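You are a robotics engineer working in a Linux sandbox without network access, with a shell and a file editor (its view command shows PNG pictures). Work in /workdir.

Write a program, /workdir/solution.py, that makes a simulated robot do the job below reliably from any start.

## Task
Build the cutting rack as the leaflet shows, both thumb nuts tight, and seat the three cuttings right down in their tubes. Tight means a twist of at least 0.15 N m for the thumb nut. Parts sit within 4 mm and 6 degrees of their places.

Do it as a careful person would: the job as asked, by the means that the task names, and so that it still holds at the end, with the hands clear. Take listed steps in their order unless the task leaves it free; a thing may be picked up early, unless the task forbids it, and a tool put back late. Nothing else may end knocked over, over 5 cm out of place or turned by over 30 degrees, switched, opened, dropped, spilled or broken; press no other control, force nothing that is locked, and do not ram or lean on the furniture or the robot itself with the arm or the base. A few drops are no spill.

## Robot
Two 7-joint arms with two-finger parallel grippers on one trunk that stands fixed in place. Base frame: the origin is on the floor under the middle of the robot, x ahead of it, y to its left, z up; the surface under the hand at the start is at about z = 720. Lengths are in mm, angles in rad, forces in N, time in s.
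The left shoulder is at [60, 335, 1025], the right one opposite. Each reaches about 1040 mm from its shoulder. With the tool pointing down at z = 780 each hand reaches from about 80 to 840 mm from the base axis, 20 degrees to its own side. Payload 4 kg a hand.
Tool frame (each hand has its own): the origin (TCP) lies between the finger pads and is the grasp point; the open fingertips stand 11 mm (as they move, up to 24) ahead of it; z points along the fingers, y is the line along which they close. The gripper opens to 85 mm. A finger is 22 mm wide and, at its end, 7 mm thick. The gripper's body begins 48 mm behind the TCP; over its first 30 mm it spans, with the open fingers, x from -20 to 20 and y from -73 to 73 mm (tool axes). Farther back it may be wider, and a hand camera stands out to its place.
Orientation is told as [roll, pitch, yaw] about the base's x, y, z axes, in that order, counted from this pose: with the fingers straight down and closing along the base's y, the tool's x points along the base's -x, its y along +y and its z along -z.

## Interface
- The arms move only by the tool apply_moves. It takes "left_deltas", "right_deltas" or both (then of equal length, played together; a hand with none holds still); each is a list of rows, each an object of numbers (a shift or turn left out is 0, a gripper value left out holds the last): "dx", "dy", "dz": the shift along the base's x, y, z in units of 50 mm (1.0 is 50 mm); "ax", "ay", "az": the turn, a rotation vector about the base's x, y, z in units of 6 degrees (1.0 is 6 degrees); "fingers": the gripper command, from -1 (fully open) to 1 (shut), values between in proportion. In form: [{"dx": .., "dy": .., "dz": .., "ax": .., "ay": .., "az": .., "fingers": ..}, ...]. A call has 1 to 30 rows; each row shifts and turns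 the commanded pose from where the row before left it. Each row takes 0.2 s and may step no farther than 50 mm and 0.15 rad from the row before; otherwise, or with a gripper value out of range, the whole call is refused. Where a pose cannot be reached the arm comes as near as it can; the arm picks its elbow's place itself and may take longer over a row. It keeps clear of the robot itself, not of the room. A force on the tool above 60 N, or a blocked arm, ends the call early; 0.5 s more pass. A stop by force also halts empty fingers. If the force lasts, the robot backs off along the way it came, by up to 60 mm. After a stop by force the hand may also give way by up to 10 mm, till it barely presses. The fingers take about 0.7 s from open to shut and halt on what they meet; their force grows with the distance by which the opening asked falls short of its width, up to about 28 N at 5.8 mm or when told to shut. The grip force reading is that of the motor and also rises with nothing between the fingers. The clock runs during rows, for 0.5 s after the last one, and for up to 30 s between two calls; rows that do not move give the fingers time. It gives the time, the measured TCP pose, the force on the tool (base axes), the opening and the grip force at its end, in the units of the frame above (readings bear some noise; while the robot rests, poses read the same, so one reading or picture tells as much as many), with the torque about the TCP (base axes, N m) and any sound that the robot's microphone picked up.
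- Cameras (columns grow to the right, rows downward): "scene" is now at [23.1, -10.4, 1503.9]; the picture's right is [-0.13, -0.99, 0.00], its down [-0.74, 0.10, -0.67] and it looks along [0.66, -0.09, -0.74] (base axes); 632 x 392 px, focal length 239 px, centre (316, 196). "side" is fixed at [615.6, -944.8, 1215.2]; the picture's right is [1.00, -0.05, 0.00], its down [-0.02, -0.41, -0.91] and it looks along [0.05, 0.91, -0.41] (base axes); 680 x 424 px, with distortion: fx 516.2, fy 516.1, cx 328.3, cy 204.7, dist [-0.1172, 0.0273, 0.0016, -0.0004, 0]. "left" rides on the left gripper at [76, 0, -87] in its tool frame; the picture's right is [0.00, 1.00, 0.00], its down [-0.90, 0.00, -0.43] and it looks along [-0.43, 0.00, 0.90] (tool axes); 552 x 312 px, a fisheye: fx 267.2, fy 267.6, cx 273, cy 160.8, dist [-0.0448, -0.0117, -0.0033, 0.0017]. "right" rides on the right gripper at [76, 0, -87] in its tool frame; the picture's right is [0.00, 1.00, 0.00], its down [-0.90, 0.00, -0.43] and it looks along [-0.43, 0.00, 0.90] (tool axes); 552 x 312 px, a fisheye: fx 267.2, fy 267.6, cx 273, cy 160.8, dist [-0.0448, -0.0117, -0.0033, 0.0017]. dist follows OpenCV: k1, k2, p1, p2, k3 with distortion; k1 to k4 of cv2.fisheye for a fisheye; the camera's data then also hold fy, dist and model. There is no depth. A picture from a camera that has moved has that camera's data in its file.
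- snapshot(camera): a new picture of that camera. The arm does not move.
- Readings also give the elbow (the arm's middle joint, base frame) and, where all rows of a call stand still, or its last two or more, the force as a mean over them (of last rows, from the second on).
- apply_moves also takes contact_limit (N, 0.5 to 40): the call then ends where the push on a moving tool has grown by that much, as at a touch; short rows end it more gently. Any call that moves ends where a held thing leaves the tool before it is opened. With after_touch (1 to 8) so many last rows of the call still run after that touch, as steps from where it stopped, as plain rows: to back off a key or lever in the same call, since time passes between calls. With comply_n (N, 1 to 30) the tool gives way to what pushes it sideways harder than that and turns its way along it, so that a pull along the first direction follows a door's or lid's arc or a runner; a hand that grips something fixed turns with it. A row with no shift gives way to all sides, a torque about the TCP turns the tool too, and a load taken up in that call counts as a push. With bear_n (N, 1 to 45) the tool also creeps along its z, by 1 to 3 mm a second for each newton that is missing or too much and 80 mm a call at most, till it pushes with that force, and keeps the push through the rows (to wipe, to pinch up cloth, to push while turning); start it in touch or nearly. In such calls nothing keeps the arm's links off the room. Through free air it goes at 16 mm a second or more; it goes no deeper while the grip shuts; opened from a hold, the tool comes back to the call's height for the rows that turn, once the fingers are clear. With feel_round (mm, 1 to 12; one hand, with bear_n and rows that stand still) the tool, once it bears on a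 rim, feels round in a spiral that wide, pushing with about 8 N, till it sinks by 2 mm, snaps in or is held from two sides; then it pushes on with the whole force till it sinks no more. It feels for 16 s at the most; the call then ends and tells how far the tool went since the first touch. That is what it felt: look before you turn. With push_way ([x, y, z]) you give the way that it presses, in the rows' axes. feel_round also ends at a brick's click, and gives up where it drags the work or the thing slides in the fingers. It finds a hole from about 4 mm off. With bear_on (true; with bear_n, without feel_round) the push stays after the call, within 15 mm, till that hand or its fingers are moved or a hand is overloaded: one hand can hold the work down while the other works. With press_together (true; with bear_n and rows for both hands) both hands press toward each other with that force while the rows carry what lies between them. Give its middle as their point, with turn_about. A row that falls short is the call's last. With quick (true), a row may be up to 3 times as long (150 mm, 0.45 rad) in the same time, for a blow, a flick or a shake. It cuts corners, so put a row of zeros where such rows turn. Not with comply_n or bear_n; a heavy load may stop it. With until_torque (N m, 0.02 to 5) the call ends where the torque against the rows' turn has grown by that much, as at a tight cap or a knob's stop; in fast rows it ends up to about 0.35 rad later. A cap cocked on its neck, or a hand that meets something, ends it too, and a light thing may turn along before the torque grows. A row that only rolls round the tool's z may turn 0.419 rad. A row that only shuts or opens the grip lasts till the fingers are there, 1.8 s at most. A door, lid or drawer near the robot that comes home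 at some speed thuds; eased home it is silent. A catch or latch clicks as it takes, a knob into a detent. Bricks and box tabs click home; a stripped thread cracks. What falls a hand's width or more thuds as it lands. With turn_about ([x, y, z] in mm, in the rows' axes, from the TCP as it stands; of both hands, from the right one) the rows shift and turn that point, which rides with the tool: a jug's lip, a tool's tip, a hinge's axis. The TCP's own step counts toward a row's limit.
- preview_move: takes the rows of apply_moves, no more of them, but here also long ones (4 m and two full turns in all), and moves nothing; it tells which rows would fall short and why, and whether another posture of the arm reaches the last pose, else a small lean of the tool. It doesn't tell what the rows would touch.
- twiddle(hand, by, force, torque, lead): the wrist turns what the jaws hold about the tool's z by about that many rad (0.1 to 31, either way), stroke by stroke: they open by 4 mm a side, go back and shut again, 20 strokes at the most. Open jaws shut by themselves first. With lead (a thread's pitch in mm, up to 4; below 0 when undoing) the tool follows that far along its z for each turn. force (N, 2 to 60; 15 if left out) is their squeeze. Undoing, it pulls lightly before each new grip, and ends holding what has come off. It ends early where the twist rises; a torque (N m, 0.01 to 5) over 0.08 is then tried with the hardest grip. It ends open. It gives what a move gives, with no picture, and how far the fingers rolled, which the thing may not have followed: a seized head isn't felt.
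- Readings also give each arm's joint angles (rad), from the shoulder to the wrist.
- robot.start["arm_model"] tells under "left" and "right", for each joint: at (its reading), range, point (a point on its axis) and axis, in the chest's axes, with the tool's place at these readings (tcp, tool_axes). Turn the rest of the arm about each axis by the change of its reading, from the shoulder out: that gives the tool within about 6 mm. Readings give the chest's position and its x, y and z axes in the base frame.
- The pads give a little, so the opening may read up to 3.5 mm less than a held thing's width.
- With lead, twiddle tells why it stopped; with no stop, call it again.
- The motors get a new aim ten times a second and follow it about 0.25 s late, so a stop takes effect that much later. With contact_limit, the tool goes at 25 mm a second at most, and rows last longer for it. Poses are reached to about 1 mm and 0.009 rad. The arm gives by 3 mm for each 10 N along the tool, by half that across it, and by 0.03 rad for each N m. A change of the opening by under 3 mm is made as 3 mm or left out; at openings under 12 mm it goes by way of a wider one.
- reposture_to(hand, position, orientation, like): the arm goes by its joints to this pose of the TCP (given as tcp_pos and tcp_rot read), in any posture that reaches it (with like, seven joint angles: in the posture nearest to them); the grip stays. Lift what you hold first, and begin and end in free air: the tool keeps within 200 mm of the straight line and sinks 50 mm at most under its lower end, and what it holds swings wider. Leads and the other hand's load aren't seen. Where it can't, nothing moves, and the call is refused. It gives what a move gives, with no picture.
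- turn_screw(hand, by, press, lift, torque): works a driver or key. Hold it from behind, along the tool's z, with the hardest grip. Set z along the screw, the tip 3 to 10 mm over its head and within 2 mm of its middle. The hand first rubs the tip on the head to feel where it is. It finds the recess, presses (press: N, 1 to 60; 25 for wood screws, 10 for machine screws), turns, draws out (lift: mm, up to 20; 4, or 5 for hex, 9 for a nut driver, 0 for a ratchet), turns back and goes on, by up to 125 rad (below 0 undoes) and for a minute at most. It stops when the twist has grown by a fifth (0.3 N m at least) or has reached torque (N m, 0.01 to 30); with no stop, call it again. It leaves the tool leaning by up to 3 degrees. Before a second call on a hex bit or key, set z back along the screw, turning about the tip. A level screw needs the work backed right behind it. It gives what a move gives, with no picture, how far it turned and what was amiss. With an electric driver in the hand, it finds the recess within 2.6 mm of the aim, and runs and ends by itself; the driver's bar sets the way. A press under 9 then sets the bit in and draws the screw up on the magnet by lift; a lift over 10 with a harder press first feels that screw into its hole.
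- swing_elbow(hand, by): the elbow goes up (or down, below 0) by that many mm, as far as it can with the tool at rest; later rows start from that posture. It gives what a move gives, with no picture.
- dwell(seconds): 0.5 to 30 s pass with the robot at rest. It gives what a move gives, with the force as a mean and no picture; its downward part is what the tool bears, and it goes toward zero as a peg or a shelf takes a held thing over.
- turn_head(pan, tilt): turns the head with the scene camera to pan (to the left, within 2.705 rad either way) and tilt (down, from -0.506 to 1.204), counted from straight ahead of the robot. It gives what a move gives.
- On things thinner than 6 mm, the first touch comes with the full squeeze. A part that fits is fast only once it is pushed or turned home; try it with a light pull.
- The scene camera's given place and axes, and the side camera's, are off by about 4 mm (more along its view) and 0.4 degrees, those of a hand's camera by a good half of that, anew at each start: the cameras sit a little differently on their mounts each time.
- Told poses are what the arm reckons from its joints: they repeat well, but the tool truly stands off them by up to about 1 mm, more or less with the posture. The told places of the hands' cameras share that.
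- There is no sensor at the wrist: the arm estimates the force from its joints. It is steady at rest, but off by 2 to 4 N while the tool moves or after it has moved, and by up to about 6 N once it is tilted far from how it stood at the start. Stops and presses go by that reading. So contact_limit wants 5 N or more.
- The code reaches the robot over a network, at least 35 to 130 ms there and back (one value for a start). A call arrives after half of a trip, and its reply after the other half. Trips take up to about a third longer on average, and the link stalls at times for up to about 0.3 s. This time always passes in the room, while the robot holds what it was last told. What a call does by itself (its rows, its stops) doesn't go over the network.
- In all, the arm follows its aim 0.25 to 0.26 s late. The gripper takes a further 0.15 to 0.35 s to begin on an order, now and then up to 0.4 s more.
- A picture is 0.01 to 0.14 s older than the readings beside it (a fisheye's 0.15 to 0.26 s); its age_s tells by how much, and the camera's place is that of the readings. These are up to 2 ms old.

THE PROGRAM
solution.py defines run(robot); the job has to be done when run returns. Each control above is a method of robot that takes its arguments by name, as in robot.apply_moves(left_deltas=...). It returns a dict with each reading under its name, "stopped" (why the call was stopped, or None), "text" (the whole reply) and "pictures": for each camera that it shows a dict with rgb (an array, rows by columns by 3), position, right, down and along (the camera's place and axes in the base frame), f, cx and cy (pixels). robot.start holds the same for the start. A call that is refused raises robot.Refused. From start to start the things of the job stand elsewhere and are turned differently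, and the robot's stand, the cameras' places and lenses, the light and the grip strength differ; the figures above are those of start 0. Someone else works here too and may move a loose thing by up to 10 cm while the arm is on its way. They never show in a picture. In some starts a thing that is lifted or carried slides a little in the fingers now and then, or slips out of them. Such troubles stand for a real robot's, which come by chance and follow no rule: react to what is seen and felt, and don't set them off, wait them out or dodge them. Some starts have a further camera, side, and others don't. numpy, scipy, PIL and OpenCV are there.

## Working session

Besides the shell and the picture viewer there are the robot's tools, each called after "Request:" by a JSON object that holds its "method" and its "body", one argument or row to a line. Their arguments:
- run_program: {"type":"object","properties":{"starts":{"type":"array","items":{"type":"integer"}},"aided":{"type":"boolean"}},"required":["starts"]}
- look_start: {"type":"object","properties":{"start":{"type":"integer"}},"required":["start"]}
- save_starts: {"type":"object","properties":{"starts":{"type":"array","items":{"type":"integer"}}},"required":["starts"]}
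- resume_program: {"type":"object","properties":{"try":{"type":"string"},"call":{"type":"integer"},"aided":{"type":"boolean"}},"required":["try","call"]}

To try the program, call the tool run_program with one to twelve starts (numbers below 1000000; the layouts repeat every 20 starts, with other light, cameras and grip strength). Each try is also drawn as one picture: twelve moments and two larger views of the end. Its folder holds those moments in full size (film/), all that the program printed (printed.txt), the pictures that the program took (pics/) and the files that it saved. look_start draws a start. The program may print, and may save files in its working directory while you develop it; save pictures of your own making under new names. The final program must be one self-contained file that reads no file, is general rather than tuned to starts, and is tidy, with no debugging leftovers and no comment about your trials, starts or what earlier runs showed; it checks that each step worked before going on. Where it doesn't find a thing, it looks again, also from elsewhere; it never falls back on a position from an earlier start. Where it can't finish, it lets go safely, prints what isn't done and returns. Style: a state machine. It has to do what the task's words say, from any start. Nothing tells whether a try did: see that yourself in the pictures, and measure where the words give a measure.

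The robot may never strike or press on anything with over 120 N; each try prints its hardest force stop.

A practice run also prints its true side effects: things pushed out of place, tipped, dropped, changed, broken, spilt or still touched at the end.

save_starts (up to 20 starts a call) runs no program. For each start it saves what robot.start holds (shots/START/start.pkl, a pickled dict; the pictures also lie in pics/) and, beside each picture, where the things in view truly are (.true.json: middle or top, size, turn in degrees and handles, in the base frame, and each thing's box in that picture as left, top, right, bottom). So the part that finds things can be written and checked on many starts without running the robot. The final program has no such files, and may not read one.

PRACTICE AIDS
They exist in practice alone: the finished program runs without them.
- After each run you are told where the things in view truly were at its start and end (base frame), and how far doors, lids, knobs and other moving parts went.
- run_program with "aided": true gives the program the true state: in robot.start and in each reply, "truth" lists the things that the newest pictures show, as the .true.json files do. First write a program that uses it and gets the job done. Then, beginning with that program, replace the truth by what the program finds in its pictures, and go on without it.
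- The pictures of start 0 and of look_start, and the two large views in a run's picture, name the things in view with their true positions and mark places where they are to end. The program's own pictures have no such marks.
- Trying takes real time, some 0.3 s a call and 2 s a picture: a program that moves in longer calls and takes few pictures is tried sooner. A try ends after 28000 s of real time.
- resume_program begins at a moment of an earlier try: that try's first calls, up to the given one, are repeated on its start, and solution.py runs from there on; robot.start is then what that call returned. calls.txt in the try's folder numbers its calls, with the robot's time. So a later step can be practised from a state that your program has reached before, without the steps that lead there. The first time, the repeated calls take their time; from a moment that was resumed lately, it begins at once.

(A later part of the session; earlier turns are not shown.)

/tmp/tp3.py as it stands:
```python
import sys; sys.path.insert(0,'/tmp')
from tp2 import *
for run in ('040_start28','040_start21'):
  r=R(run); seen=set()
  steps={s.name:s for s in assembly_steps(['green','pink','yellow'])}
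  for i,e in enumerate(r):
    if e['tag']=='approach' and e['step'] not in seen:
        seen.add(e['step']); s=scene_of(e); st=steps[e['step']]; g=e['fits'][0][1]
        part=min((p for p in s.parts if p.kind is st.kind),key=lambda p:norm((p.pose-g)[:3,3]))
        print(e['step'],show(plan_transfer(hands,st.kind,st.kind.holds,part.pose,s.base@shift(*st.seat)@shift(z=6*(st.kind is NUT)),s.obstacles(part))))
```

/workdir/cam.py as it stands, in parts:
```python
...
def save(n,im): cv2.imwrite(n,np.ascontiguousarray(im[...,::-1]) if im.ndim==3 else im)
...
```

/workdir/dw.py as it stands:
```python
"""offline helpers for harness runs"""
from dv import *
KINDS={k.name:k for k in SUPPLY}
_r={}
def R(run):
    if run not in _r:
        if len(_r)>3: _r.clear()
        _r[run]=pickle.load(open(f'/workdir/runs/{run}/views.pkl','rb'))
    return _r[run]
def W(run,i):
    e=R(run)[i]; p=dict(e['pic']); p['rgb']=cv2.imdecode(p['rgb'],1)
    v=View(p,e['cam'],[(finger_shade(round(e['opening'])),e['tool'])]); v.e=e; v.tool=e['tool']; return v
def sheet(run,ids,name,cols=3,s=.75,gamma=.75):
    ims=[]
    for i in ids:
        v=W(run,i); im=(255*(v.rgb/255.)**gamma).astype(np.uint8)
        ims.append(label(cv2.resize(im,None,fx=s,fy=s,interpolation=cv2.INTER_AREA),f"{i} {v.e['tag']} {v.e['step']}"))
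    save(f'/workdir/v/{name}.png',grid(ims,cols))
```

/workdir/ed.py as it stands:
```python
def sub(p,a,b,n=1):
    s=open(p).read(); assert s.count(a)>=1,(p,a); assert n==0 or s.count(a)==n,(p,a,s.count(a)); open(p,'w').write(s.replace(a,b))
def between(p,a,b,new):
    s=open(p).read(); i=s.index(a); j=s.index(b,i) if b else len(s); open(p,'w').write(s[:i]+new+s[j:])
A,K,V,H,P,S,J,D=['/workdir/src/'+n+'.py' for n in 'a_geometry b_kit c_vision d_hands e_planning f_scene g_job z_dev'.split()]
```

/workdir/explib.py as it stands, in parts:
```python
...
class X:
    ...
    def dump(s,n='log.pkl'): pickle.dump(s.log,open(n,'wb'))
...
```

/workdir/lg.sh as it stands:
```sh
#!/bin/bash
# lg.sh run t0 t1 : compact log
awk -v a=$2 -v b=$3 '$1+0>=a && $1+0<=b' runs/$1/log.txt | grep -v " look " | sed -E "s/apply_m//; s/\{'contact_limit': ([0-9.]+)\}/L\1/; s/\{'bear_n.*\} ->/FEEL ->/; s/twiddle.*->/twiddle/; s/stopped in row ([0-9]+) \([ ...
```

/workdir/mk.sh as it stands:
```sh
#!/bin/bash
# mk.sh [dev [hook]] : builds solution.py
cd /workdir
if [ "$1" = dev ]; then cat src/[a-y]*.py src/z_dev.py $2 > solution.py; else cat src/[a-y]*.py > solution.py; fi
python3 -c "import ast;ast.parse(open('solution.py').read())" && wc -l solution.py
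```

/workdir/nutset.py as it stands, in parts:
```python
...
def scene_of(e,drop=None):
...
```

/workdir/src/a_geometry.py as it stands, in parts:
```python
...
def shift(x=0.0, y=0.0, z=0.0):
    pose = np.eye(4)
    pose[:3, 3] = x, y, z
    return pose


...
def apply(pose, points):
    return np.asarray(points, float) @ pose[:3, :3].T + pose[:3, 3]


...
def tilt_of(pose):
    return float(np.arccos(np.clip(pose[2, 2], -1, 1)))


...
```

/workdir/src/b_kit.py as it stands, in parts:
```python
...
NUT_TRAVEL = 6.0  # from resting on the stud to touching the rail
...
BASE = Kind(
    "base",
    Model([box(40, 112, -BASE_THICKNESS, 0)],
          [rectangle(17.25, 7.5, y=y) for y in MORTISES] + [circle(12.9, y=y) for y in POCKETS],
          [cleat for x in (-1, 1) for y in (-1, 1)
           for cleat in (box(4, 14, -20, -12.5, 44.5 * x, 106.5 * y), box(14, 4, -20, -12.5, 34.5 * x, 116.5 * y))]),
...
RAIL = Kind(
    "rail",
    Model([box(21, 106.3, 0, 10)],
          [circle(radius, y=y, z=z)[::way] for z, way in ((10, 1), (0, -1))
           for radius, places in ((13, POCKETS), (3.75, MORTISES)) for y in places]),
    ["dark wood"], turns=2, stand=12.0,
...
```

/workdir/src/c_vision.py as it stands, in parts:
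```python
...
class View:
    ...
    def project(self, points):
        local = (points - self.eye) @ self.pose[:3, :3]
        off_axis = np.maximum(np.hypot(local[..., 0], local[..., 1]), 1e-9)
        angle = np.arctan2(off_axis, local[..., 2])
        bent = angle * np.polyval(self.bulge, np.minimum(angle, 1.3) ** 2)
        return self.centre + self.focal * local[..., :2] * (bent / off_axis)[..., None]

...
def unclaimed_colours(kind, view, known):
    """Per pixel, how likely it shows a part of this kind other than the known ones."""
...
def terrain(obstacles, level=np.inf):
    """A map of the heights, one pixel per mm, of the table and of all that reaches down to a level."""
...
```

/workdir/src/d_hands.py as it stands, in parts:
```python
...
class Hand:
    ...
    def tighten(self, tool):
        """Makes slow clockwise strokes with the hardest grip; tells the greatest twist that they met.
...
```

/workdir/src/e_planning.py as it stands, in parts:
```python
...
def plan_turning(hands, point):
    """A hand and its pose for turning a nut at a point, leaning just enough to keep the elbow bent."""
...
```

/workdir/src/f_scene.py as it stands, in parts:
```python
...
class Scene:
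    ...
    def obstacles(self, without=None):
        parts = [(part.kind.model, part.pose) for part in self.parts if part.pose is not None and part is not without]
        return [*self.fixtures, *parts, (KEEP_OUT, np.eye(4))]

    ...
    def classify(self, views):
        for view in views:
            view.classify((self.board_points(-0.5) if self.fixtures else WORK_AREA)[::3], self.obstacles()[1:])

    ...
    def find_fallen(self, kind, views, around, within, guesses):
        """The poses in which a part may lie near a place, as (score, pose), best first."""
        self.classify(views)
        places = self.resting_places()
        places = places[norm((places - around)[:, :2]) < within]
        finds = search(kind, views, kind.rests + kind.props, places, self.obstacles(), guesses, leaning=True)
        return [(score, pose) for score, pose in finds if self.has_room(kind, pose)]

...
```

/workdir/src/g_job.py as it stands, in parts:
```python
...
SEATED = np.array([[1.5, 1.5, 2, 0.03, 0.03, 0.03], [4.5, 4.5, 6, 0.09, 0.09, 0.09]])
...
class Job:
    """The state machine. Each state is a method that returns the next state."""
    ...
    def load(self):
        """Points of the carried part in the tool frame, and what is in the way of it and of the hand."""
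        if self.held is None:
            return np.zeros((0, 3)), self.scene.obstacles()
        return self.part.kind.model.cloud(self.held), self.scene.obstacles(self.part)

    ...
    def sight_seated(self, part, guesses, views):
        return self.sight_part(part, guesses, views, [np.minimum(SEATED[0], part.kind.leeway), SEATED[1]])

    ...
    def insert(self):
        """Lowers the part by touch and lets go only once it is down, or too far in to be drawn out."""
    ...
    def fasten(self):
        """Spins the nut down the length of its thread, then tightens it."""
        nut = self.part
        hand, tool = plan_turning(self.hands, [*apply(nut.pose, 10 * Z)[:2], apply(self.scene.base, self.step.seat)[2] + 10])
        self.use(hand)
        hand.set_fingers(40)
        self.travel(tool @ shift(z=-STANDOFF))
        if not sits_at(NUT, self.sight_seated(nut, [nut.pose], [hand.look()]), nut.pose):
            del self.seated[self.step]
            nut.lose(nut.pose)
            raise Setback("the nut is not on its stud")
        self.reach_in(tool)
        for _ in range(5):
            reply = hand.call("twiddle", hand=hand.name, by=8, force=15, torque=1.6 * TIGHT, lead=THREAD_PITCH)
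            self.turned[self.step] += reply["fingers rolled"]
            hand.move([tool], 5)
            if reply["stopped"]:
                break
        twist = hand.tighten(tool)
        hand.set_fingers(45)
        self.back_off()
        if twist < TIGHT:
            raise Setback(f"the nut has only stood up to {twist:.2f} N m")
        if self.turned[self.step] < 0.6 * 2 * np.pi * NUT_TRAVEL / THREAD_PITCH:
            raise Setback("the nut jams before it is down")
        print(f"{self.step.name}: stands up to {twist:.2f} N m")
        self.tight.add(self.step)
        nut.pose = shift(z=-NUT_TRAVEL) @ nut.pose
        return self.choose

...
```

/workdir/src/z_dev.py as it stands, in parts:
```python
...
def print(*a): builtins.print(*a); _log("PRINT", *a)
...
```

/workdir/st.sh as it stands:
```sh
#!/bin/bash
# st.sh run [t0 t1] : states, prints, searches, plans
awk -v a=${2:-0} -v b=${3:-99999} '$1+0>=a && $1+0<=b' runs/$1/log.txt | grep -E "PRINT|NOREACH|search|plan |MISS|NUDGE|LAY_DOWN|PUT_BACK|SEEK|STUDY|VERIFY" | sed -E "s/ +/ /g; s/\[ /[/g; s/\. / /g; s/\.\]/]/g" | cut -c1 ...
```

```bash
cd /workdir && W=210 ./lg.sh 042_start105 190 262 | grep -v -E "^ ?[0-9.]+ [rl] [0-9]+ -> " | head -30; echo; W=210 ./lg.sh 042_start110 480 550 | grep -v -E "^ ?[0-9.]+ [rl] [0-9]+ -> " | head -30
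```

```text
 197.8 r 2 FEEL -> [710.7 -167.7 851.7] f[31 7 -95] y-2.89 j[-0. 0.9 -0.5 1.3 0.6 0.8 -0.4] e[385 -343 1292] w23.2 F [4.0, -2.5, 6.1] WENT: [-0.7, 0.6, -0.5]
 197.8 fit thumb nut 0.71 [716.2 -166.2 824.5] moved [0.1 0.4 0.6] [0.6 0.2 0. ] tilt 1.2 TRUE [717.0, -166.0, 833.0] err [-0.9 -0.2 -1. ] yaw -121.0 tilt 0
 197.8 fit thumb nut 0.70 [716.4 -166. 825.3] moved [0.3 0.6 1.5] [1.3 0.2 0. ] tilt 1.4 TRUE [717.0, -166.0, 833.0] err [-0.7 -0.1 -0.2] yaw -121.0 tilt 0
 201.1 MISS [-4.6 1. -7.4] [0.3 0.8 0. ]
 202.0 VERIFY right thumb nut
 202.0 fit rack 0.70 [718.1 -76.7 750.4] moved [-1. -0.2 -0.5] [0.2 -0.4 0.1] tilt 0.4 
 202.0 fit thumb nut 0.68 [717.6 -166.4 823. ] moved [0.2 0.5 -1.1] [0.5 -0.6 0. ] tilt 1.2 TRUE [717.0, -166.0, 833.0] err [0.5 -0.5 -2.5] yaw -121.0 tilt 0
 202.0 fit thumb nut 0.76 [715.9 -167.4 814.5] moved [-1.5 -0.4 -9.6] [-0.5 0.3 0.1] tilt 0.3 TRUE [717.0, -166.0, 833.0] err [-1.1 -1.3 -11. ] yaw -121.0 tilt 0
 202.0 fit thumb nut 0.68 [717.8 -166.4 823.3] moved [1.6 -0.2 -1.2] [0.4 -0.5 0.1] tilt 1.8 TRUE [717.0, -166.0, 833.0] err [0.6 -0.5 -2.2] yaw -121.0 tilt 0
 202.0 fit thumb nut 0.76 [717.5 -165.8 819.5] moved [1.3 0.4 -5. ] [3.9 -1.7 -0.3] tilt 5.1 TRUE [717.0, -166.0, 833.0] err [0.1 -0.4 -6.1] yaw -121.0 tilt 0
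 202.0 FASTEN right thumb nut
 205.8 fit thumb nut 0.50 [712.4 -167.4 816.4] moved [-3.6 -0.1 1.9] [-0.3 0.5 0. ] tilt 0.7 TRUE [717.0, -166.0, 833.0] err [-4.6 -1.3 -9.1] yaw -121.0 tilt 0
 205.8 fit thumb nut 0.78 [716.9 -166.8 826.5] moved [1. 0.6 12.1] [-0.4 6. 1.3] tilt 5.9 TRUE [717.0, -166.0, 833.0] err [0.7 -0.7 1. ] yaw -121.0 tilt 0
 205.8 PRINT right thumb nut: the nut is not on its stud
 205.8 SEEK right thumb nut
 219.6 r repostu 0 {'position': [450.0, -390.0, 1000.0], 'orientation': [0.0, 0.0, -2.6]} -> [450. -390.1 1000.5] f[0 0 -100] y-2.60 j[-0.9 0.4 -1. 1.7 0.4 1.2 0.3] e[160 -459 1413] w85.2 F [-2.3, 0.2, -0.4] 
 224.6 search thumb nut 4 16.7s 0.70 [718 -168 833] t2; 0.16 [764 -213 744] t61; 0.11 [598 -365 743] t90; 0.07 [760 -311 739] t175 TRUE [717.0, -166.0, 833.0] err [1.1 -1.7 -0.4] yaw -121.0 tilt 0
 224.6 STUDY right thumb nut
 245.8 l repostu 0 {'position': [450.0, 390.0, 1000.0], 'orientation': [0.0, 0.0, 2.6]} -> [450.1 390.4 999.9] f[0 0 -100] y2.60 j[-0.9 0.4 -1. 1.7 0.4 1.2 0.3] e[160 459 1413] w85.2 F [-0.6, -0.5, -2.7] 
 255.4 search thumb nut 4 10.4s 0.62 [717 -168 833] t3 TRUE [717.0, -166.0, 833.0] err [0.3 -1.7 0.3] yaw -121.0 tilt 0
 255.4 VERIFY right thumb nut
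 255.4 fit rack 0.72 [717.9 -78.1 751.4] moved [-1.2 -1.7 0.5] [-0.1 -0.2 0.1] tilt 0.2 
 255.4 fit thumb nut 0.83 [717.1 -167.6 826. ] moved [-0.3 0.4 0.5] [-0.1 0. -0.1] tilt 0.3 TRUE [717.0, -166.0, 833.0] err [0.1 -1.6 0.5] yaw -121.0 tilt 0
 255.4 fit thumb nut 0.86 [717.1 -166.4 828.5] moved [-0.4 1.6 3. ] [-1. -1.1 -0.5] tilt 1.8 TRUE [717.0, -166.0, 833.0] err [-0.1 -0.3 3. ] yaw -121.0 tilt 0
 255.4 fit thumb nut 0.84 [717. -168. 826.2] moved [-0.3 0.1 0.4] [0.1 -0.2 0. ] tilt 3.0 TRUE [717.0, -166.0, 833.0] err [0. -1.6 0.7] yaw -121.0 tilt 0
 255.4 fit thumb nut 0.86 [717.1 -166.5 828.6] moved [-0.2 1.6 2.8] [1.5 -1.6 -0.1] tilt 2.3 TRUE [717.0, -166.0, 833.0] err [-0.1 -0.3 3.1] yaw -121.0 tilt 0
 255.4 FASTEN right thumb nut

 487.3 l 2 FEEL -> [713.3 16.5 854. ] f[26 -14 -96] y2.61 j[0.2 1. -0.6 1. 0.6 1. -0.2] e[413 263 1244] w23.3 F [-2.8, 3.5, 8.9] WENT: [1.2, -1.0, -0.8]
 487.3 fit thumb nut 0.64 [719.2 13.6 824.5] moved [-0. 0.2 -0.6] [-0.1 -0.5 0. ] tilt 0.9 TRUE [720.0, 13.0, 834.0] err [-1. 0.5 -2. ] yaw -105.0 tilt 1
 487.3 fit thumb nut 0.62 [711.9 17.7 826.9] moved [-7.3 4.3 1.9] [16.5 28.2 0.2] tilt 32.5 TRUE [720.0, 13.0, 834.0] err [-4.7 2.6 -0.7] yaw -105.0 tilt 1
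 490.6 MISS [-1.3 -1.1 -7.8] [0. 0.5 0. ]
 491.6 VERIFY left thumb nut
 491.6 fit rack 0.63 [717.8 -75.9 751.9] moved [-0.9 -0.7 -0.1] [0.2 -0.2 0. ] tilt 0.2 
 491.6 fit thumb nut 0.62 [719.1 14.3 824.9] moved [1.6 0.3 -1.2] [-0.7 -0.5 -0. ] tilt 0.9 TRUE [719.0, 15.0, 833.0] err [0. -0.7 -0.6] yaw -105.0 tilt 0
 491.6 fit thumb nut 0.72 [718.7 13.6 821.2] moved [1.1 -0.3 -5. ] [-5.1 -1.1 0.3] tilt 5.1 TRUE [719.0, 15.0, 833.0] err [-0.5 -0.7 -4.3] yaw -105.0 tilt 0
 491.6 fit thumb nut 0.66 [719.2 14.4 823.7] moved [-0. 0.8 -0.8] [-0.7 -0.5 -0.1] tilt 1.5 TRUE [719.0, 15.0, 833.0] err [-0. -0.5 -1.8] yaw -105.0 tilt 0
 491.6 fit thumb nut 0.74 [717.2 16. 815. ] moved [-1.9 2.4 -9.5] [1. 0.8 -0.1] tilt 1.2 TRUE [719.0, 15.0, 833.0] err [-1.8 0.8 -10.5] yaw -105.0 tilt 0
 491.6 PRINT left thumb nut: the part does not sit in its place
 491.6 SEEK left thumb nut
 501.2 l repostu 0 {'position': [450.0, 390.0, 1000.0], 'orientation': [0.0, 0.0, 2.6]} -> [450.3 390.2 999.8] f[0 0 -100] y2.60 j[-0.8 0.4 -1. 1.7 0.4 1.2 0.3] e[162 458 1412] w85.1 F [0.1, 0.4, -0.5] 
 510.4 search thumb nut 4 16.6s 0.70 [719 15 833] t4; 0.18 [773 -51 744] t90; 0.11 [772 153 743] t30; 0.11 [767 59 745] t90 TRUE [719.0, 15.0, 833.0] err [0.4 -0.2 0.5] yaw -105.0 tilt 0
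 510.4 STUDY left thumb nut
 536.2 search thumb nut 4 9.4s 0.63 [719 15 834] t1; 0.04 [727 51 743] t20 TRUE [719.0, 15.0, 833.0] err [0.2 -0. 1. ] yaw -105.0 tilt 0
 536.2 VERIFY left thumb nut
 536.2 fit rack 0.76 [718.6 -74.8 753.1] moved [-0.1 0.3 1.1] [0.3 -0. -0.1] tilt 0.3 
 536.2 fit thumb nut 0.84 [719.3 15.5 826.8] moved [0.6 0.8 -0.9] [0.4 -0. -0.1] tilt 0.7 TRUE [719.0, 15.0, 833.0] err [0.3 0.4 1.3] yaw -105.0 tilt 0
 536.2 fit thumb nut 0.88 [719.7 13.9 823.5] moved [1. -0.8 -4.1] [1. -0.2 -0.7] tilt 1.4 TRUE [719.0, 15.0, 833.0] err [0.6 -1.2 -2. ] yaw -105.0 tilt 0
 536.2 fit thumb nut 0.86 [719.2 15.1 826. ] moved [0.1 0. -0.5] [0.2 -0.1 -0.1] tilt 1.5 TRUE [719.0, 15.0, 833.0] err [0.3 -0. 0.5] yaw -105.0 tilt 0
 536.2 fit thumb nut 0.88 [719.7 14.1 823.7] moved [0.6 -1. -2.7] [0.6 -1.3 0. ] tilt 1.6 TRUE [719.0, 15.0, 833.0] err [0.6 -1.1 -1.8] yaw -105.0 tilt 0
 536.2 FASTEN left thumb nut
```

```bash
cd /workdir && W=230 ./lg.sh 042_start108 795 835 | head -36; echo; W=200 ./st.sh 042_start104 130 560 | grep -v -E "SEEK|STUDY"
```

```text
 798.1 r 17 -> [711. -121. 940.5] f[48 0 -88] y-3.14 j[0.2 0.7 -0.3 1.3 0.6 0.7 -0.8] e[328 -282 1346] w24.1 F [-0.4, -2.2, 0.9] 
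 798.1 fit tube 0.85 [719.6 -120.7 838.1] moved [1. 0.3 -1.5] [0.2 -0.6 0.1] tilt 0.6 TRUE [719.0, -121.0, 884.0] err [0.1 0.2 0.1] yaw -90.0 tilt 1
 798.1 fit tube 0.85 [719.5 -120.7 837.9] moved [1. 0.3 -1.7] [0.1 -0.6 0.1] tilt 0.6 TRUE [719.0, -121.0, 884.0] err [0.1 0.2 -0.1] yaw -90.0 tilt 1
 798.1 fit rack 0.65 [717.2 -75.2 751.2] moved [-0.6 0.3 0.3] [0.1 0. 0.1] tilt 0.1 
 799.5 r 3 -> [709.3 -121.6 934.3] f[47 0 -88] y3.14 j[0.2 0.7 -0.3 1.4 0.6 0.7 -0.8] e[330 -281 1344] w24.1 F [-0.5, -0.9, -0.2] 
 799.5 INSERT right tube
 806.1 r 30 L18.0 -> [709.9 -121.3 849.9] f[47 0 -88] y3.14 j[0.3 0.8 -0.2 1.4 0.7 0.5 -0.9] e[356 -257 1315] w24.1 F [-0.7, -1.4, 3.7] 
 807.1 r 2 L18.0 -> [710.3 -121.2 849.8] f[47 0 -88] y3.13 j[0.3 0.8 -0.2 1.4 0.7 0.5 -1. ] e[356 -256 1315] w24.1 F [-1.4, -1.9, 7.7] 
 807.1 fit tube 0.89 [715.5 -120.7 747.1] moved [-2.8 0. -0.2] [0. 1.8 0. ] tilt 1.5 TRUE [718.0, -121.0, 793.0] err [-1.2 0. 0.1] yaw -91.0 tilt 0
 807.1 fit tube 0.89 [714.9 -120.7 747.1] moved [-3.5 0. -0.2] [0. 2.2 0. ] tilt 1.9 TRUE [718.0, -121.0, 793.0] err [-1.6 0. 0.1] yaw -91.0 tilt 0
 808.6 r 1 -> [710.1 -121.3 849.7] f[47 0 -88] y3.14 j[0.3 0.8 -0.2 1.4 0.7 0.5 -0.9] e[356 -256 1315] w33.1 F [-0.4, -1.7, 2.3] 
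 809.9 r 4 -> [688.4 -121.3 885.5] f[47 0 -88] y3.14 j[0.3 0.7 -0.2 1.5 0.7 0.6 -0.9] e[330 -264 1341] w33.1 F [-1.7, -1.6, 1.4] 
 809.9 MISS [-0.5 -0. -3.9] [-0. -0.1 0. ]
 809.9 VERIFY right tube
 809.9 fit rack 0.68 [717.7 -74.7 751.7] moved [-0.1 0.8 0.8] [0. -0.1 0.2] tilt 0.1 
 809.9 fit tube 0.86 [717.9 -120.6 749.4] moved [0.1 0. 2.8] [0. 0. 0.] tilt 0.1 TRUE [718.0, -121.0, 793.0] err [-0.3 0.3 2.4] yaw -91.0 tilt 0
 809.9 fit tube 0.86 [718.2 -120.1 750.3] moved [0.5 0.6 3.7] [0.4 -0.2 0. ] tilt 0.5 TRUE [718.0, -121.0, 793.0] err [-0.1 0.6 3.3] yaw -91.0 tilt 0
 809.9 fit tube 0.86 [715.3 -120.4 749.7] moved [-0.2 0.4 2.5] [-0.1 -0.1 0. ] tilt 1.5 TRUE [718.0, -121.0, 793.0] err [-1.5 0.5 2.7] yaw -91.0 tilt 0
 809.9 fit tube 0.86 [715.9 -120.1 750.3] moved [0.4 0.6 3.2] [0.1 -0.4 -0. ] tilt 1.2 TRUE [718.0, -121.0, 793.0] err [-1.2 0.6 3.3] yaw -91.0 tilt 0
 809.9 PRINT right tube: the part does not sit in its place
 809.9 PLAN_MOVE right tube
 814.8 r 19 -> [449.5 -390.2 1001.1] f[0 0 -100] y-2.60 j[-0.7 0.3 -0.7 1.7 0.2 1.2 0.4] e[159 -423 1423] w33.1 F [0.0, -1.2, 0.9] 
 816.1 r repostu 0 {'position': [450.0, -390.0, 1000.0], 'orientation': [0.0, 0.0, -2.6]} -> [449.8 -389.9 999.9] f[0 0 -100] y-2.60 j[-0.8 0.4 -1. 1.7 0.4 1.2 0.3] e[161 -456 1413] w33.1 F [-0.2, -1.3, 1.1] 
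 816.1 plan left 0.05 [711.3 -116.9 850.8] [39. -24. -89.] [712.3 -116.1 846.8] [34. -34. -88.] w 24 goal [717.7 -121.5 745.8] ruled out [0, 0]
 816.1 APPROACH right tube
 817.5 l 1 -> [449.8 389.7 999.5] f[0 0 -100] y2.60 j[-0.8 0.4 -1. 1.7 0.4 1.2 0.3] e[161 457 1413] w33.5 F [1.2, -1.4, -0.8] 
 823.3 l 26 -> [693.5 -106.9 891.9] f[39 -24 -89] y2.62 j[0.4 1. -0.6 1. 0.7 0.8 -0.5] e[390 207 1256] w33.5 F [-1.3, 0.8, 1.4] 
 823.3 fit tube 0.79 [715.5 -120. 749.8] moved [0.2 0.4 0.1] [-0. 0. 0.] tilt 1.5 TRUE [718.0, -121.0, 793.0] err [-1.3 0.8 2.8] yaw -91.0 tilt 0
 823.3 fit tube 0.79 [715.5 -120. 749.8] moved [0.2 0.4 0.1] [-0. -0. 0.] tilt 1.5 TRUE [718.0, -121.0, 793.0] err [-1.3 0.9 2.8] yaw -91.0 tilt 0
 823.3 PICK right tube
 824.4 l 2 -> [698.1 -108.2 882.2] f[39 -24 -89] y2.62 j[0.4 1. -0.6 1. 0.7 0.8 -0.5] e[394 204 1248] w33.5 F [-0.2, 1.3, 0.7] 
 827.5 l 13 L7.0 -> [711.4 -116.3 850.2] f[39 -24 -89] y2.62 j[0.4 1.1 -0.6 0.9 0.8 0.8 -0.5] e[405 192 1223] w33.5 F [0.0, -1.9, 0.5] 
 828.7 l 1 -> [711.3 -116.3 850.2] f[39 -24 -89] y2.62 j[0.4 1.1 -0.6 0.9 0.8 0.8 -0.5] e[405 192 1223] w24.1 F [-0.1, -1.9, 0.6] 
 828.7 INSERT right tube
 830.6 l 7 L18.0 -> [711.8 -117.7 850.1] f[42 -24 -88] y2.62 j[0.4 1.1 -0.6 1. 0.8 0.8 -0.5] e[401 191 1228] w24.1 F [-0.7, 1.3, 5.8] 
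 830.6 fit tube 0.87 [718.9 -122. 747.5] moved [0.3 -0.2 -1.7] [0.1 0.2 -0. ] tilt 0.1 TRUE [719.0, -122.0, 793.0] err [-0. 0. 0.5] yaw -91.0 tilt 1

 135.2 PRINT rail: the part slipped out of the fingers
 154.8 search rail 4 28.2s 0.54 [675 -64 773] t77; 0.21 [705 -75 815] t3; 0.12 [677 -126 736] t0; 0.02 [851 -82 747] t13 TRUE [634.0, -75.0, 737.0] err [40.5 11.1 35.8] yaw -89.0 tilt 0
 197.0 search rail 4 21.2s 0.32 [680 -43 774] t92; 0.22 [736 -77 768] t41; 0.11 [676 -57 735] t1; 0.08 [727 -75 800] t37 TRUE [634.0, -75.0, 737.0] err [46.2 32.2 37 ] yaw -89.0 tilt 0
 197.0 plan right 3.56 [679.4 -65.4 797.2] [4 -20 -98] [695.1 -52.7 813.7] [98 20 0] w 10 goal [718.3 -75.3 808.7] ruled out [0, 0]
 232.5 PRINT rail: the fingers shut at 0.0 mm
 255.6 search rail 4 41.4s 0.71 [635 -76 737] t2; 0.21 [726 -69 813] t2; 0.21 [592 -496 741] t91; 0.21 [748 -124 771] t89 TRUE [634.0, -75.0, 737.0] err [0.6 -0.9 -0.2] yaw -89.0 tilt 0
 300.3 search rail 4 19.6s 0.69 [634 -76 736] t0; 0.44 [676 -65 775] t71; 0.24 [710 -71 754] t1 TRUE [634.0, -75.0, 737.0] err [-0.5 -0.7 -0.5] yaw -89.0 tilt 0
 300.3 plan right 1.70 [633.6 -75.7 754.9] [-0 -0 -100] [718.3 -75.3 832.1] [-0 0 -100] w 42.5 goal [718.3 -75.3 808.7] ruled out [1, 0]
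 334.3 PRINT rail: the part slipped out of the fingers
 354.4 search rail 4 29.1s 0.51 [677 -67 771] t84; 0.21 [705 -74 814] t2; 0.08 [674 -135 736] t1; 0.02 [847 -73 748] t1 TRUE [632.0, -75.0, 737.0] err [45.1 7.9 34.3] yaw -89.0 tilt 0
 397.2 search rail 4 20.6s 0.31 [700 -103 755] t3; 0.21 [736 -101 768] t39; 0.11 [676 -52 736] t1; 0.09 [724 -38 800] t120 TRUE [632.0, -75.0, 737.0] err [68 -28.1 18 ] yaw -89.0 tilt 0
 397.2 plan right 2.39 [699.1 -103.1 773.4] [5 -0 -100] [718.3 -75.3 832.1] [-0 0 -100] w 42.5 goal [718.3 -75.3 808.7] ruled out [1, 0]
 432.5 PRINT rail: the part is not where it was seen
 455.3 search rail 4 42.1s 0.72 [633 -76 736] t3; 0.25 [605 -505 740] t33; 0.25 [705 -69 810] t7; 0.23 [747 -30 771] t91 TRUE [632.0, -75.0, 737.0] err [0.5 -0.8 -0.5] yaw -89.0 tilt 0
 499.7 search rail 4 19.5s 0.71 [632 -76 737] t0; 0.40 [676 -76 762] t79 TRUE [632.0, -75.0, 737.0] err [-0.1 -0.7 -0.4] yaw -89.0 tilt 0
 499.7 plan right 1.69 [632 -77.4 754.9] [-1 10 -100] [718.3 -77.1 832 ] [-0 10 -100] w 42.5 goal [718.3 -75.3 808.7] ruled out [1, 0]
 542.8 VERIFY rail
 542.8 plan right 0.21 [605.8 158.6 758.1] [17 10 -98] [715.4 -167 851.7] [17 10 -98] w 24 goal [718.4 -165.3 824.7] ruled out [0, 0]
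```

```bash
cd /workdir && cat > /tmp/e4.py <<'E'
import sys; sys.path.insert(0,'/workdir')
from ed import *
sub(J,"[np.minimum(SEATED[0], part.kind.leeway), SEATED[1]])","np.minimum(SEATED, part.kind.leeway))")
sub(J,"""        hand, tool = plan_turning(self.hands, [*apply(nut.pose, 10 * Z)[:2], apply(self.scene.base, self.step.seat)[2] + 10])
""","""        home = shift(*apply(nut.pose, 10 * Z)[:2], apply(self.scene.base, self.step.seat)[2])
        hand, tool = plan_turning(self.hands, apply(home, 10 * Z))
""")
sub(J,"""        twist = hand.tighten(tool)
""","""        twist, nut.pose = hand.tighten(tool), home
""")
sub(J,"""        nut.pose = shift(z=-NUT_TRAVEL) @ nut.pose
""","")
E
python3 /tmp/e4.py; cat > /tmp/cases.py <<'E'
import sys,os,glob; sys.path.insert(0,'/workdir')
from nutset import *
out=[]
for d in sorted(glob.glob('/workdir/runs/0[34]*/views.pkl')):
    run=d.split('/')[-2]
    try: r=R(run)
    except Exception as ex: continue
    i=0
    while i<len(r):
        tag=r[i]['tag']
        if tag in('seek','study'):
            j=i
            while j<len(r) and r[j]['tag']==tag and j<i+(3 if tag=='study' else 4) and not (tag=='seek' and j==i+3 and abs(r[j]['tool'][2,3]-r[i]['tool'][2,3])>15): j+=1
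            out.append((run,tag,r[i]['step'],list(range(i,j)))); i=j
        else: i+=1
pickle.dump(out,open('/tmp/cases.pkl','wb'))
from collections import Counter
print(Counter((c[2].split()[-1],c[1]) for c in out)); print(Counter(c[0] for c in out if c[2]=='rail'))
E
python3 /tmp/cases.py
```

```text
Counter({('cutting', 'seek'): 27, ('cutting', 'study'): 26, ('nut', 'seek'): 15, ('rail', 'seek'): 14, ('rail', 'study'): 14, ('nut', 'study'): 14, ('tube', 'seek'): 5, ('tube', 'study'): 5, ('upright', 'seek'): 1, ('upright', 'study'): 1})
Counter({'042_start101': 18, '042_start104': 8, '030_start27': 2})
```

```bash
cd /workdir && ls runs | tr '\n' ' ' | cut -c1-2500; echo; cat > /tmp/dbg1.py <<'E'
import sys; sys.path.insert(0,'/workdir')
from nutset import *
cs=[c for c in pickle.load(open('/tmp/cases.pkl','rb')) if c[0]=='042_start104']; print(cs)
run,tag,step,ids=cs[0]; vs=[W(run,i) for i in ids]; s=scene_of(vs[0].e); s.classify(vs)
ims=[]
for v in vs:
    m=unclaimed_colours(RAIL,v,s.obstacles()); ims.append(np.vstack([(255*(v.rgb/255.)**.75).astype(np.uint8),np.dstack([np.clip(m*255,0,255)]*3).astype(np.uint8)]))
save('/workdir/v/d.png',cv2.resize(np.hstack(ims),None,fx=.7,fy=.7,interpolation=cv2.INTER_AREA))
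E
python3 /tmp/dbg1.py
```

```text
002_start2 003_start0 004_start0 005_start0 006_start0 007_start0 008_start0 009_start0 010_start0 011_start0 012_start0 013_start0 014_start0 015_start0 016_start1 016_start2 016_start3 016_start4 017_start10 017_start11 017_start12 017_start13 017_start14 017_start15 017_start4 017_start5 017_start6 017_start7 017_start8 017_start9 018_start0 019_start0 020_start0 021_start0 022_start0 023_start0 024_start0 024_start1 025_start10 025_start11 025_start2 025_start3 025_start4 025_start5 025_start6 025_start7 025_start8 025_start9 026_start8 027_start0 027_start1 027_start4 027_start8 028_start0 028_start1 029_start1 030_start22 030_start23 030_start25 030_start26 030_start27 030_start29 030_start31 030_start32 031_start26 032_start23 033_start23 034_start26 035_start20 035_start21 035_start22 035_start24 035_start25 035_start26 035_start28 035_start32 036_start21 037_start21 038_start20 039_start20 040_start20 040_start21 040_start24 040_start25 040_start26 040_start28 041_start20 041_start25 041_start26 041_start28 042_start100 042_start101 042_start102 042_start103 042_start104 042_start105 042_start106 042_start107 042_start108 042_start109 042_start110 042_start111 

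[('042_start104', 'seek', 'rail', [15, 16, 17]), ('042_start104', 'study', 'rail', [18, 19, 20]), ('042_start104', 'seek', 'rail', [22, 23, 24, 25]), ('042_start104', 'study', 'rail', [26, 27, 28]), ('042_start104', 'seek', 'rail', [30, 31, 32]), ('042_start104', 'study', 'rail', [33, 34, 35]), ('042_start104', 'seek', 'rail', [37, 38, 39, 40]), ('042_start104', 'study', 'rail', [41, 42, 43])]
```

View /workdir/v/d.png

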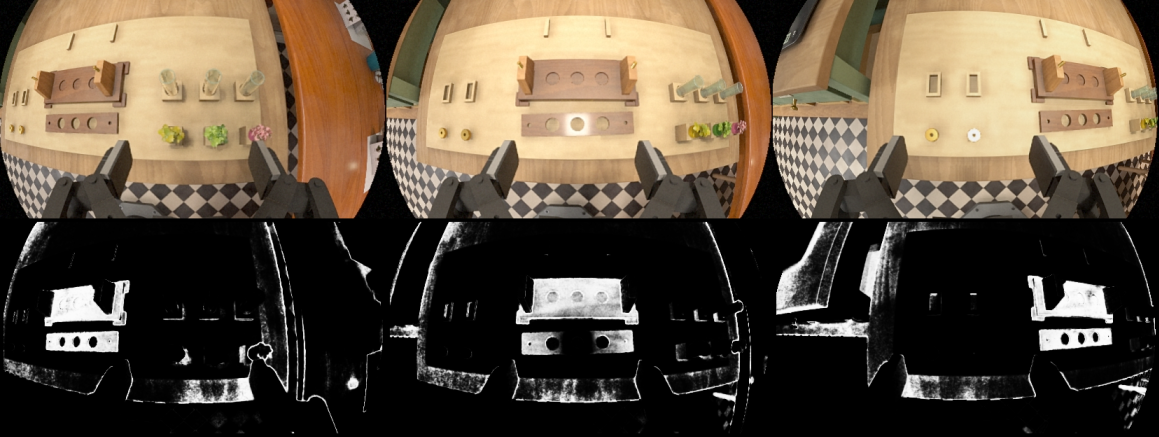

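```bash
cd /workdir && sed -i "s#runs/0\[34\]\*/views#runs/0[234]*/views#" /tmp/cases.py && python3 /tmp/cases.py && cat > /tmp/e5.py <<'E'
import sys; sys.path.insert(0,'/workdir')
from ed import *
between(V,"def unclaimed_colours(","def terrain(",'''def unclaimed_colours(kind, view, known):
    """Per pixel, how likely it shows a part of this kind, not a known one or the base of the same wood."""
    image = sum(view.colours[name] for name in kind.colours)
    for model, pose in known:
        if model is kind.model or model is BASE.model and kind.colours == BASE.colours:
            corners = apply(pose, model.corners)[:, None] + 4 * np.r_[np.eye(3), -np.eye(3)]
            outline = cv2.convexHull(view.project(corners).reshape(-1, 2).astype(np.int32))
            image = image * cv2.fillConvexPoly(np.ones_like(image), outline, 0.4 * (model is BASE.model))
    return image


''')
E
python3 /tmp/e5.py; cat > /tmp/rr.py <<'E'
import sys,time; sys.path.insert(0,'/workdir')
from nutset import *
cs=[c for c in pickle.load(open('/tmp/cases.pkl','rb')) if c[2]=='rail']
cs=[c for k,c in enumerate(cs) if not (c[0]=='042_start101' and 6<=sum(d[0]==c[0] for d in cs[:k])<16)]
for run,tag,step,ids in cs[int(sys.argv[1])::2]:
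    vs=[W(run,i) for i in ids]; e=vs[0].e; s=scene_of(e); t=time.time()
    lead=[p.pose for p in s.parts if p.kind is RAIL][0]
    for p in s.parts:
        if p.kind is RAIL: p.pose=None
    if tag=='study' and lead is not None: f=s.find_fallen(RAIL,vs,apply(lead,RAIL.model.centre),RAIL.model.radius/2+20,[lead])
    else: f=s.find_fallen(RAIL,vs,np.array([720,-50,740.]),np.inf,[s.base@shift(0,0,58)])
    tr=[t for v in vs for t in (v.e['truth'] or []) if 'rail' in t['name']]
    print(run,tag,ids[0],'; '.join(f"{a:.2f} {np.round(apply(p,RAIL.model.centre)).astype(int)} t{np.degrees(tilt_of(p)):.0f}" for a,p in f[:2]),'TRUE',tr and (tr[0]['centre'],tr[0]['tilt']),f'{time.time()-t:.0f}s',flush=True)
E
(OMP_NUM_THREADS=1 python3 /tmp/rr.py 0 > /tmp/rr0.txt 2>&1 &  OMP_NUM_THREADS=1 python3 /tmp/rr.py 1 > /tmp/rr1.txt 2>&1; wait); sort /tmp/rr0.txt /tmp/rr1.txt | cut -c1-170
```

```text
Counter({('cutting', 'seek'): 28, ('cutting', 'study'): 27, ('nut', 'seek'): 24, ('tube', 'seek'): 24, ('nut', 'study'): 17, ('rail', 'seek'): 16, ('rail', 'study'): 16, ('tube', 'study'): 14, ('upright', 'seek'): 1, ('upright', 'study'): 1})
Counter({'042_start101': 18, '042_start104': 8, '028_start0': 2, '028_start1': 2, '030_start27': 2})
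028_start0 seek 17 0.68 [626 -70 737] t1; 0.24 [925 285 763] t24 TRUE ([625.0, -71.0, 737.0], 180) 24s
028_start0 study 20 0.70 [625 -70 737] t0 TRUE ([625.0, -71.0, 737.0], 180) 21s
028_start1 seek 21 0.65 [805 -77 749] t2; 0.27 [ 797 -141  736] t6 TRUE ([805.0, -78.0, 747.0], 179) 25s
028_start1 study 24 0.73 [805 -78 748] t2; 0.35 [807 -71 737] t3 TRUE ([805.0, -78.0, 747.0], 179) 14s
030_start27 seek 23 0.75 [841 -77 750] t1; 0.57 [850 -69 738] t2 TRUE ([842.0, -78.0, 749.0], 0) 25s
030_start27 study 26 0.67 [841 -77 749] t0; 0.34 [841 -77 739] t1 TRUE ([842.0, -78.0, 749.0], 0) 20s
042_start101 seek 15 0.81 [793 -73 738] t1; 0.50 [786 -54 750] t5 TRUE ([793.0, -74.0, 737.0], 180) 28s
042_start101 seek 21 0.78 [800 -41 738] t3; 0.15 [726 -79 816] t2 TRUE ([799.0, -41.0, 737.0], 180) 38s
042_start101 seek 28 0.74 [796 -12 737] t0; 0.62 [927 270 771] t27 TRUE ([796.0, -13.0, 737.0], 180) 32s
042_start101 seek 68 0.77 [802  -1 743] t16; 0.65 [930 269 772] t28 TRUE ([802.0, -2.0, 743.0], 163) 34s
042_start101 study 18 0.72 [793 -73 738] t0; 0.27 [768 -76 754] t91 TRUE ([793.0, -74.0, 737.0], 180) 20s
042_start101 study 25 0.72 [799 -40 737] t1; 0.14 [751 -40 772] t58 TRUE ([799.0, -41.0, 737.0], 180) 21s
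042_start101 study 32 0.74 [796 -12 737] t0; 0.13 [751 -45 770] t40 TRUE ([796.0, -13.0, 737.0], 180) 21s
042_start101 study 72 0.72 [802  -1 743] t15 TRUE ([802.0, -2.0, 743.0], 163) 21s
042_start104 seek 15 0.67 [634 -76 737] t0; 0.28 [911 352 738] t40 TRUE ([634.0, -75.0, 737.0], 0) 24s
042_start104 seek 22 0.71 [635 -76 737] t2; 0.26 [ 579 -509  739] t39 TRUE ([634.0, -75.0, 737.0], 0) 34s
042_start104 seek 30 0.67 [632 -76 736] t0; 0.31 [933 275 764] t25 TRUE ([632.0, -75.0, 737.0], 0) 25s
042_start104 seek 37 0.72 [633 -76 736] t3; 0.26 [ 577 -505  738] t41 TRUE ([632.0, -75.0, 737.0], 0) 33s
042_start104 study 18 0.72 [634 -76 736] t0; 0.15 [671 -66 772] t81 TRUE ([634.0, -75.0, 737.0], 0) 21s
042_start104 study 26 0.69 [634 -76 736] t0 TRUE ([634.0, -75.0, 737.0], 0) 21s
042_start104 study 33 0.66 [632 -76 735] t0; 0.18 [681 -67 772] t83 TRUE ([632.0, -75.0, 737.0], 0) 21s
042_start104 study 41 0.71 [632 -76 737] t0 TRUE ([632.0, -75.0, 737.0], 0) 21s
```

```bash
cd /workdir && cat >> hook_drop.py <<'E'
    inspect, once = Job.inspect, []
    def inspect2(self):
        nxt = inspect(self)
        if nxt == self.retire and not once:
            once.append(1)
            return self.straighten
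        return nxt
    Job.inspect = inspect2
E
./mk.sh dev hook_drop.py && python3 /tmp/tp3.py | head -11
```

```text
2013 solution.py
right upright right cost 0.17 w14 pick [697. 160. 794.] f[ 56.   0. -83.] place [ 712. -165.  801.] f[ 56.  -0. -83.]
left upright left cost 0.10 w14 pick [698. 236. 795.] f[ 48.  -0. -88.] place [713.  15. 802.] f[ 48.  -0. -88.]
rail right cost 2.23 w42.5 pick [844. -78. 765.] f[ 29.  20. -94.] place [714. -78. 831.] f[ 29.  20. -94.]
right thumb nut right cost 0.35 w24 pick [607. 159. 759.] f[ 10.  10. -99.] place [ 717. -166.  854.] f[ 13.   7. -99.]
left thumb nut left cost 0.47 w24 pick [604. 240. 760.] f[ 26. -14. -96.] place [714.  18. 855.] f[ 26. -15. -96.]
left tube right cost 0.05 w24 pick [ 691. -292.  834.] f[ 47.  12. -88.] place [712. -33. 848.] f[ 42.  24. -88.]
middle tube right cost 0.06 w24 pick [ 691. -358.  834.] f[ 48.   0. -88.] place [712. -79. 848.] f[ 42.  24. -88.]
right tube right cost 0.07 w24 pick [ 691. -427.  834.] f[ 48.   0. -88.] place [ 712. -125.  848.] f[ 42.  24. -88.]
green cutting right cost 1.36 w25 pick [ 597. -368.  793.] f[97. 25. -0.] place [702. -33. 852.] f[97. 26. -0.]
pink cutting right cost 1.33 w25 pick [ 597. -437.  793.] f[96. 26. -5.] place [702. -79. 853.] f[97. 26. -5.]
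yellow cutting right cost 1.34 w25 pick [ 597. -289.  794.] f[ 96. -27.  -0.] place [ 702. -125.  852.] f[97. 26. -0.]
```

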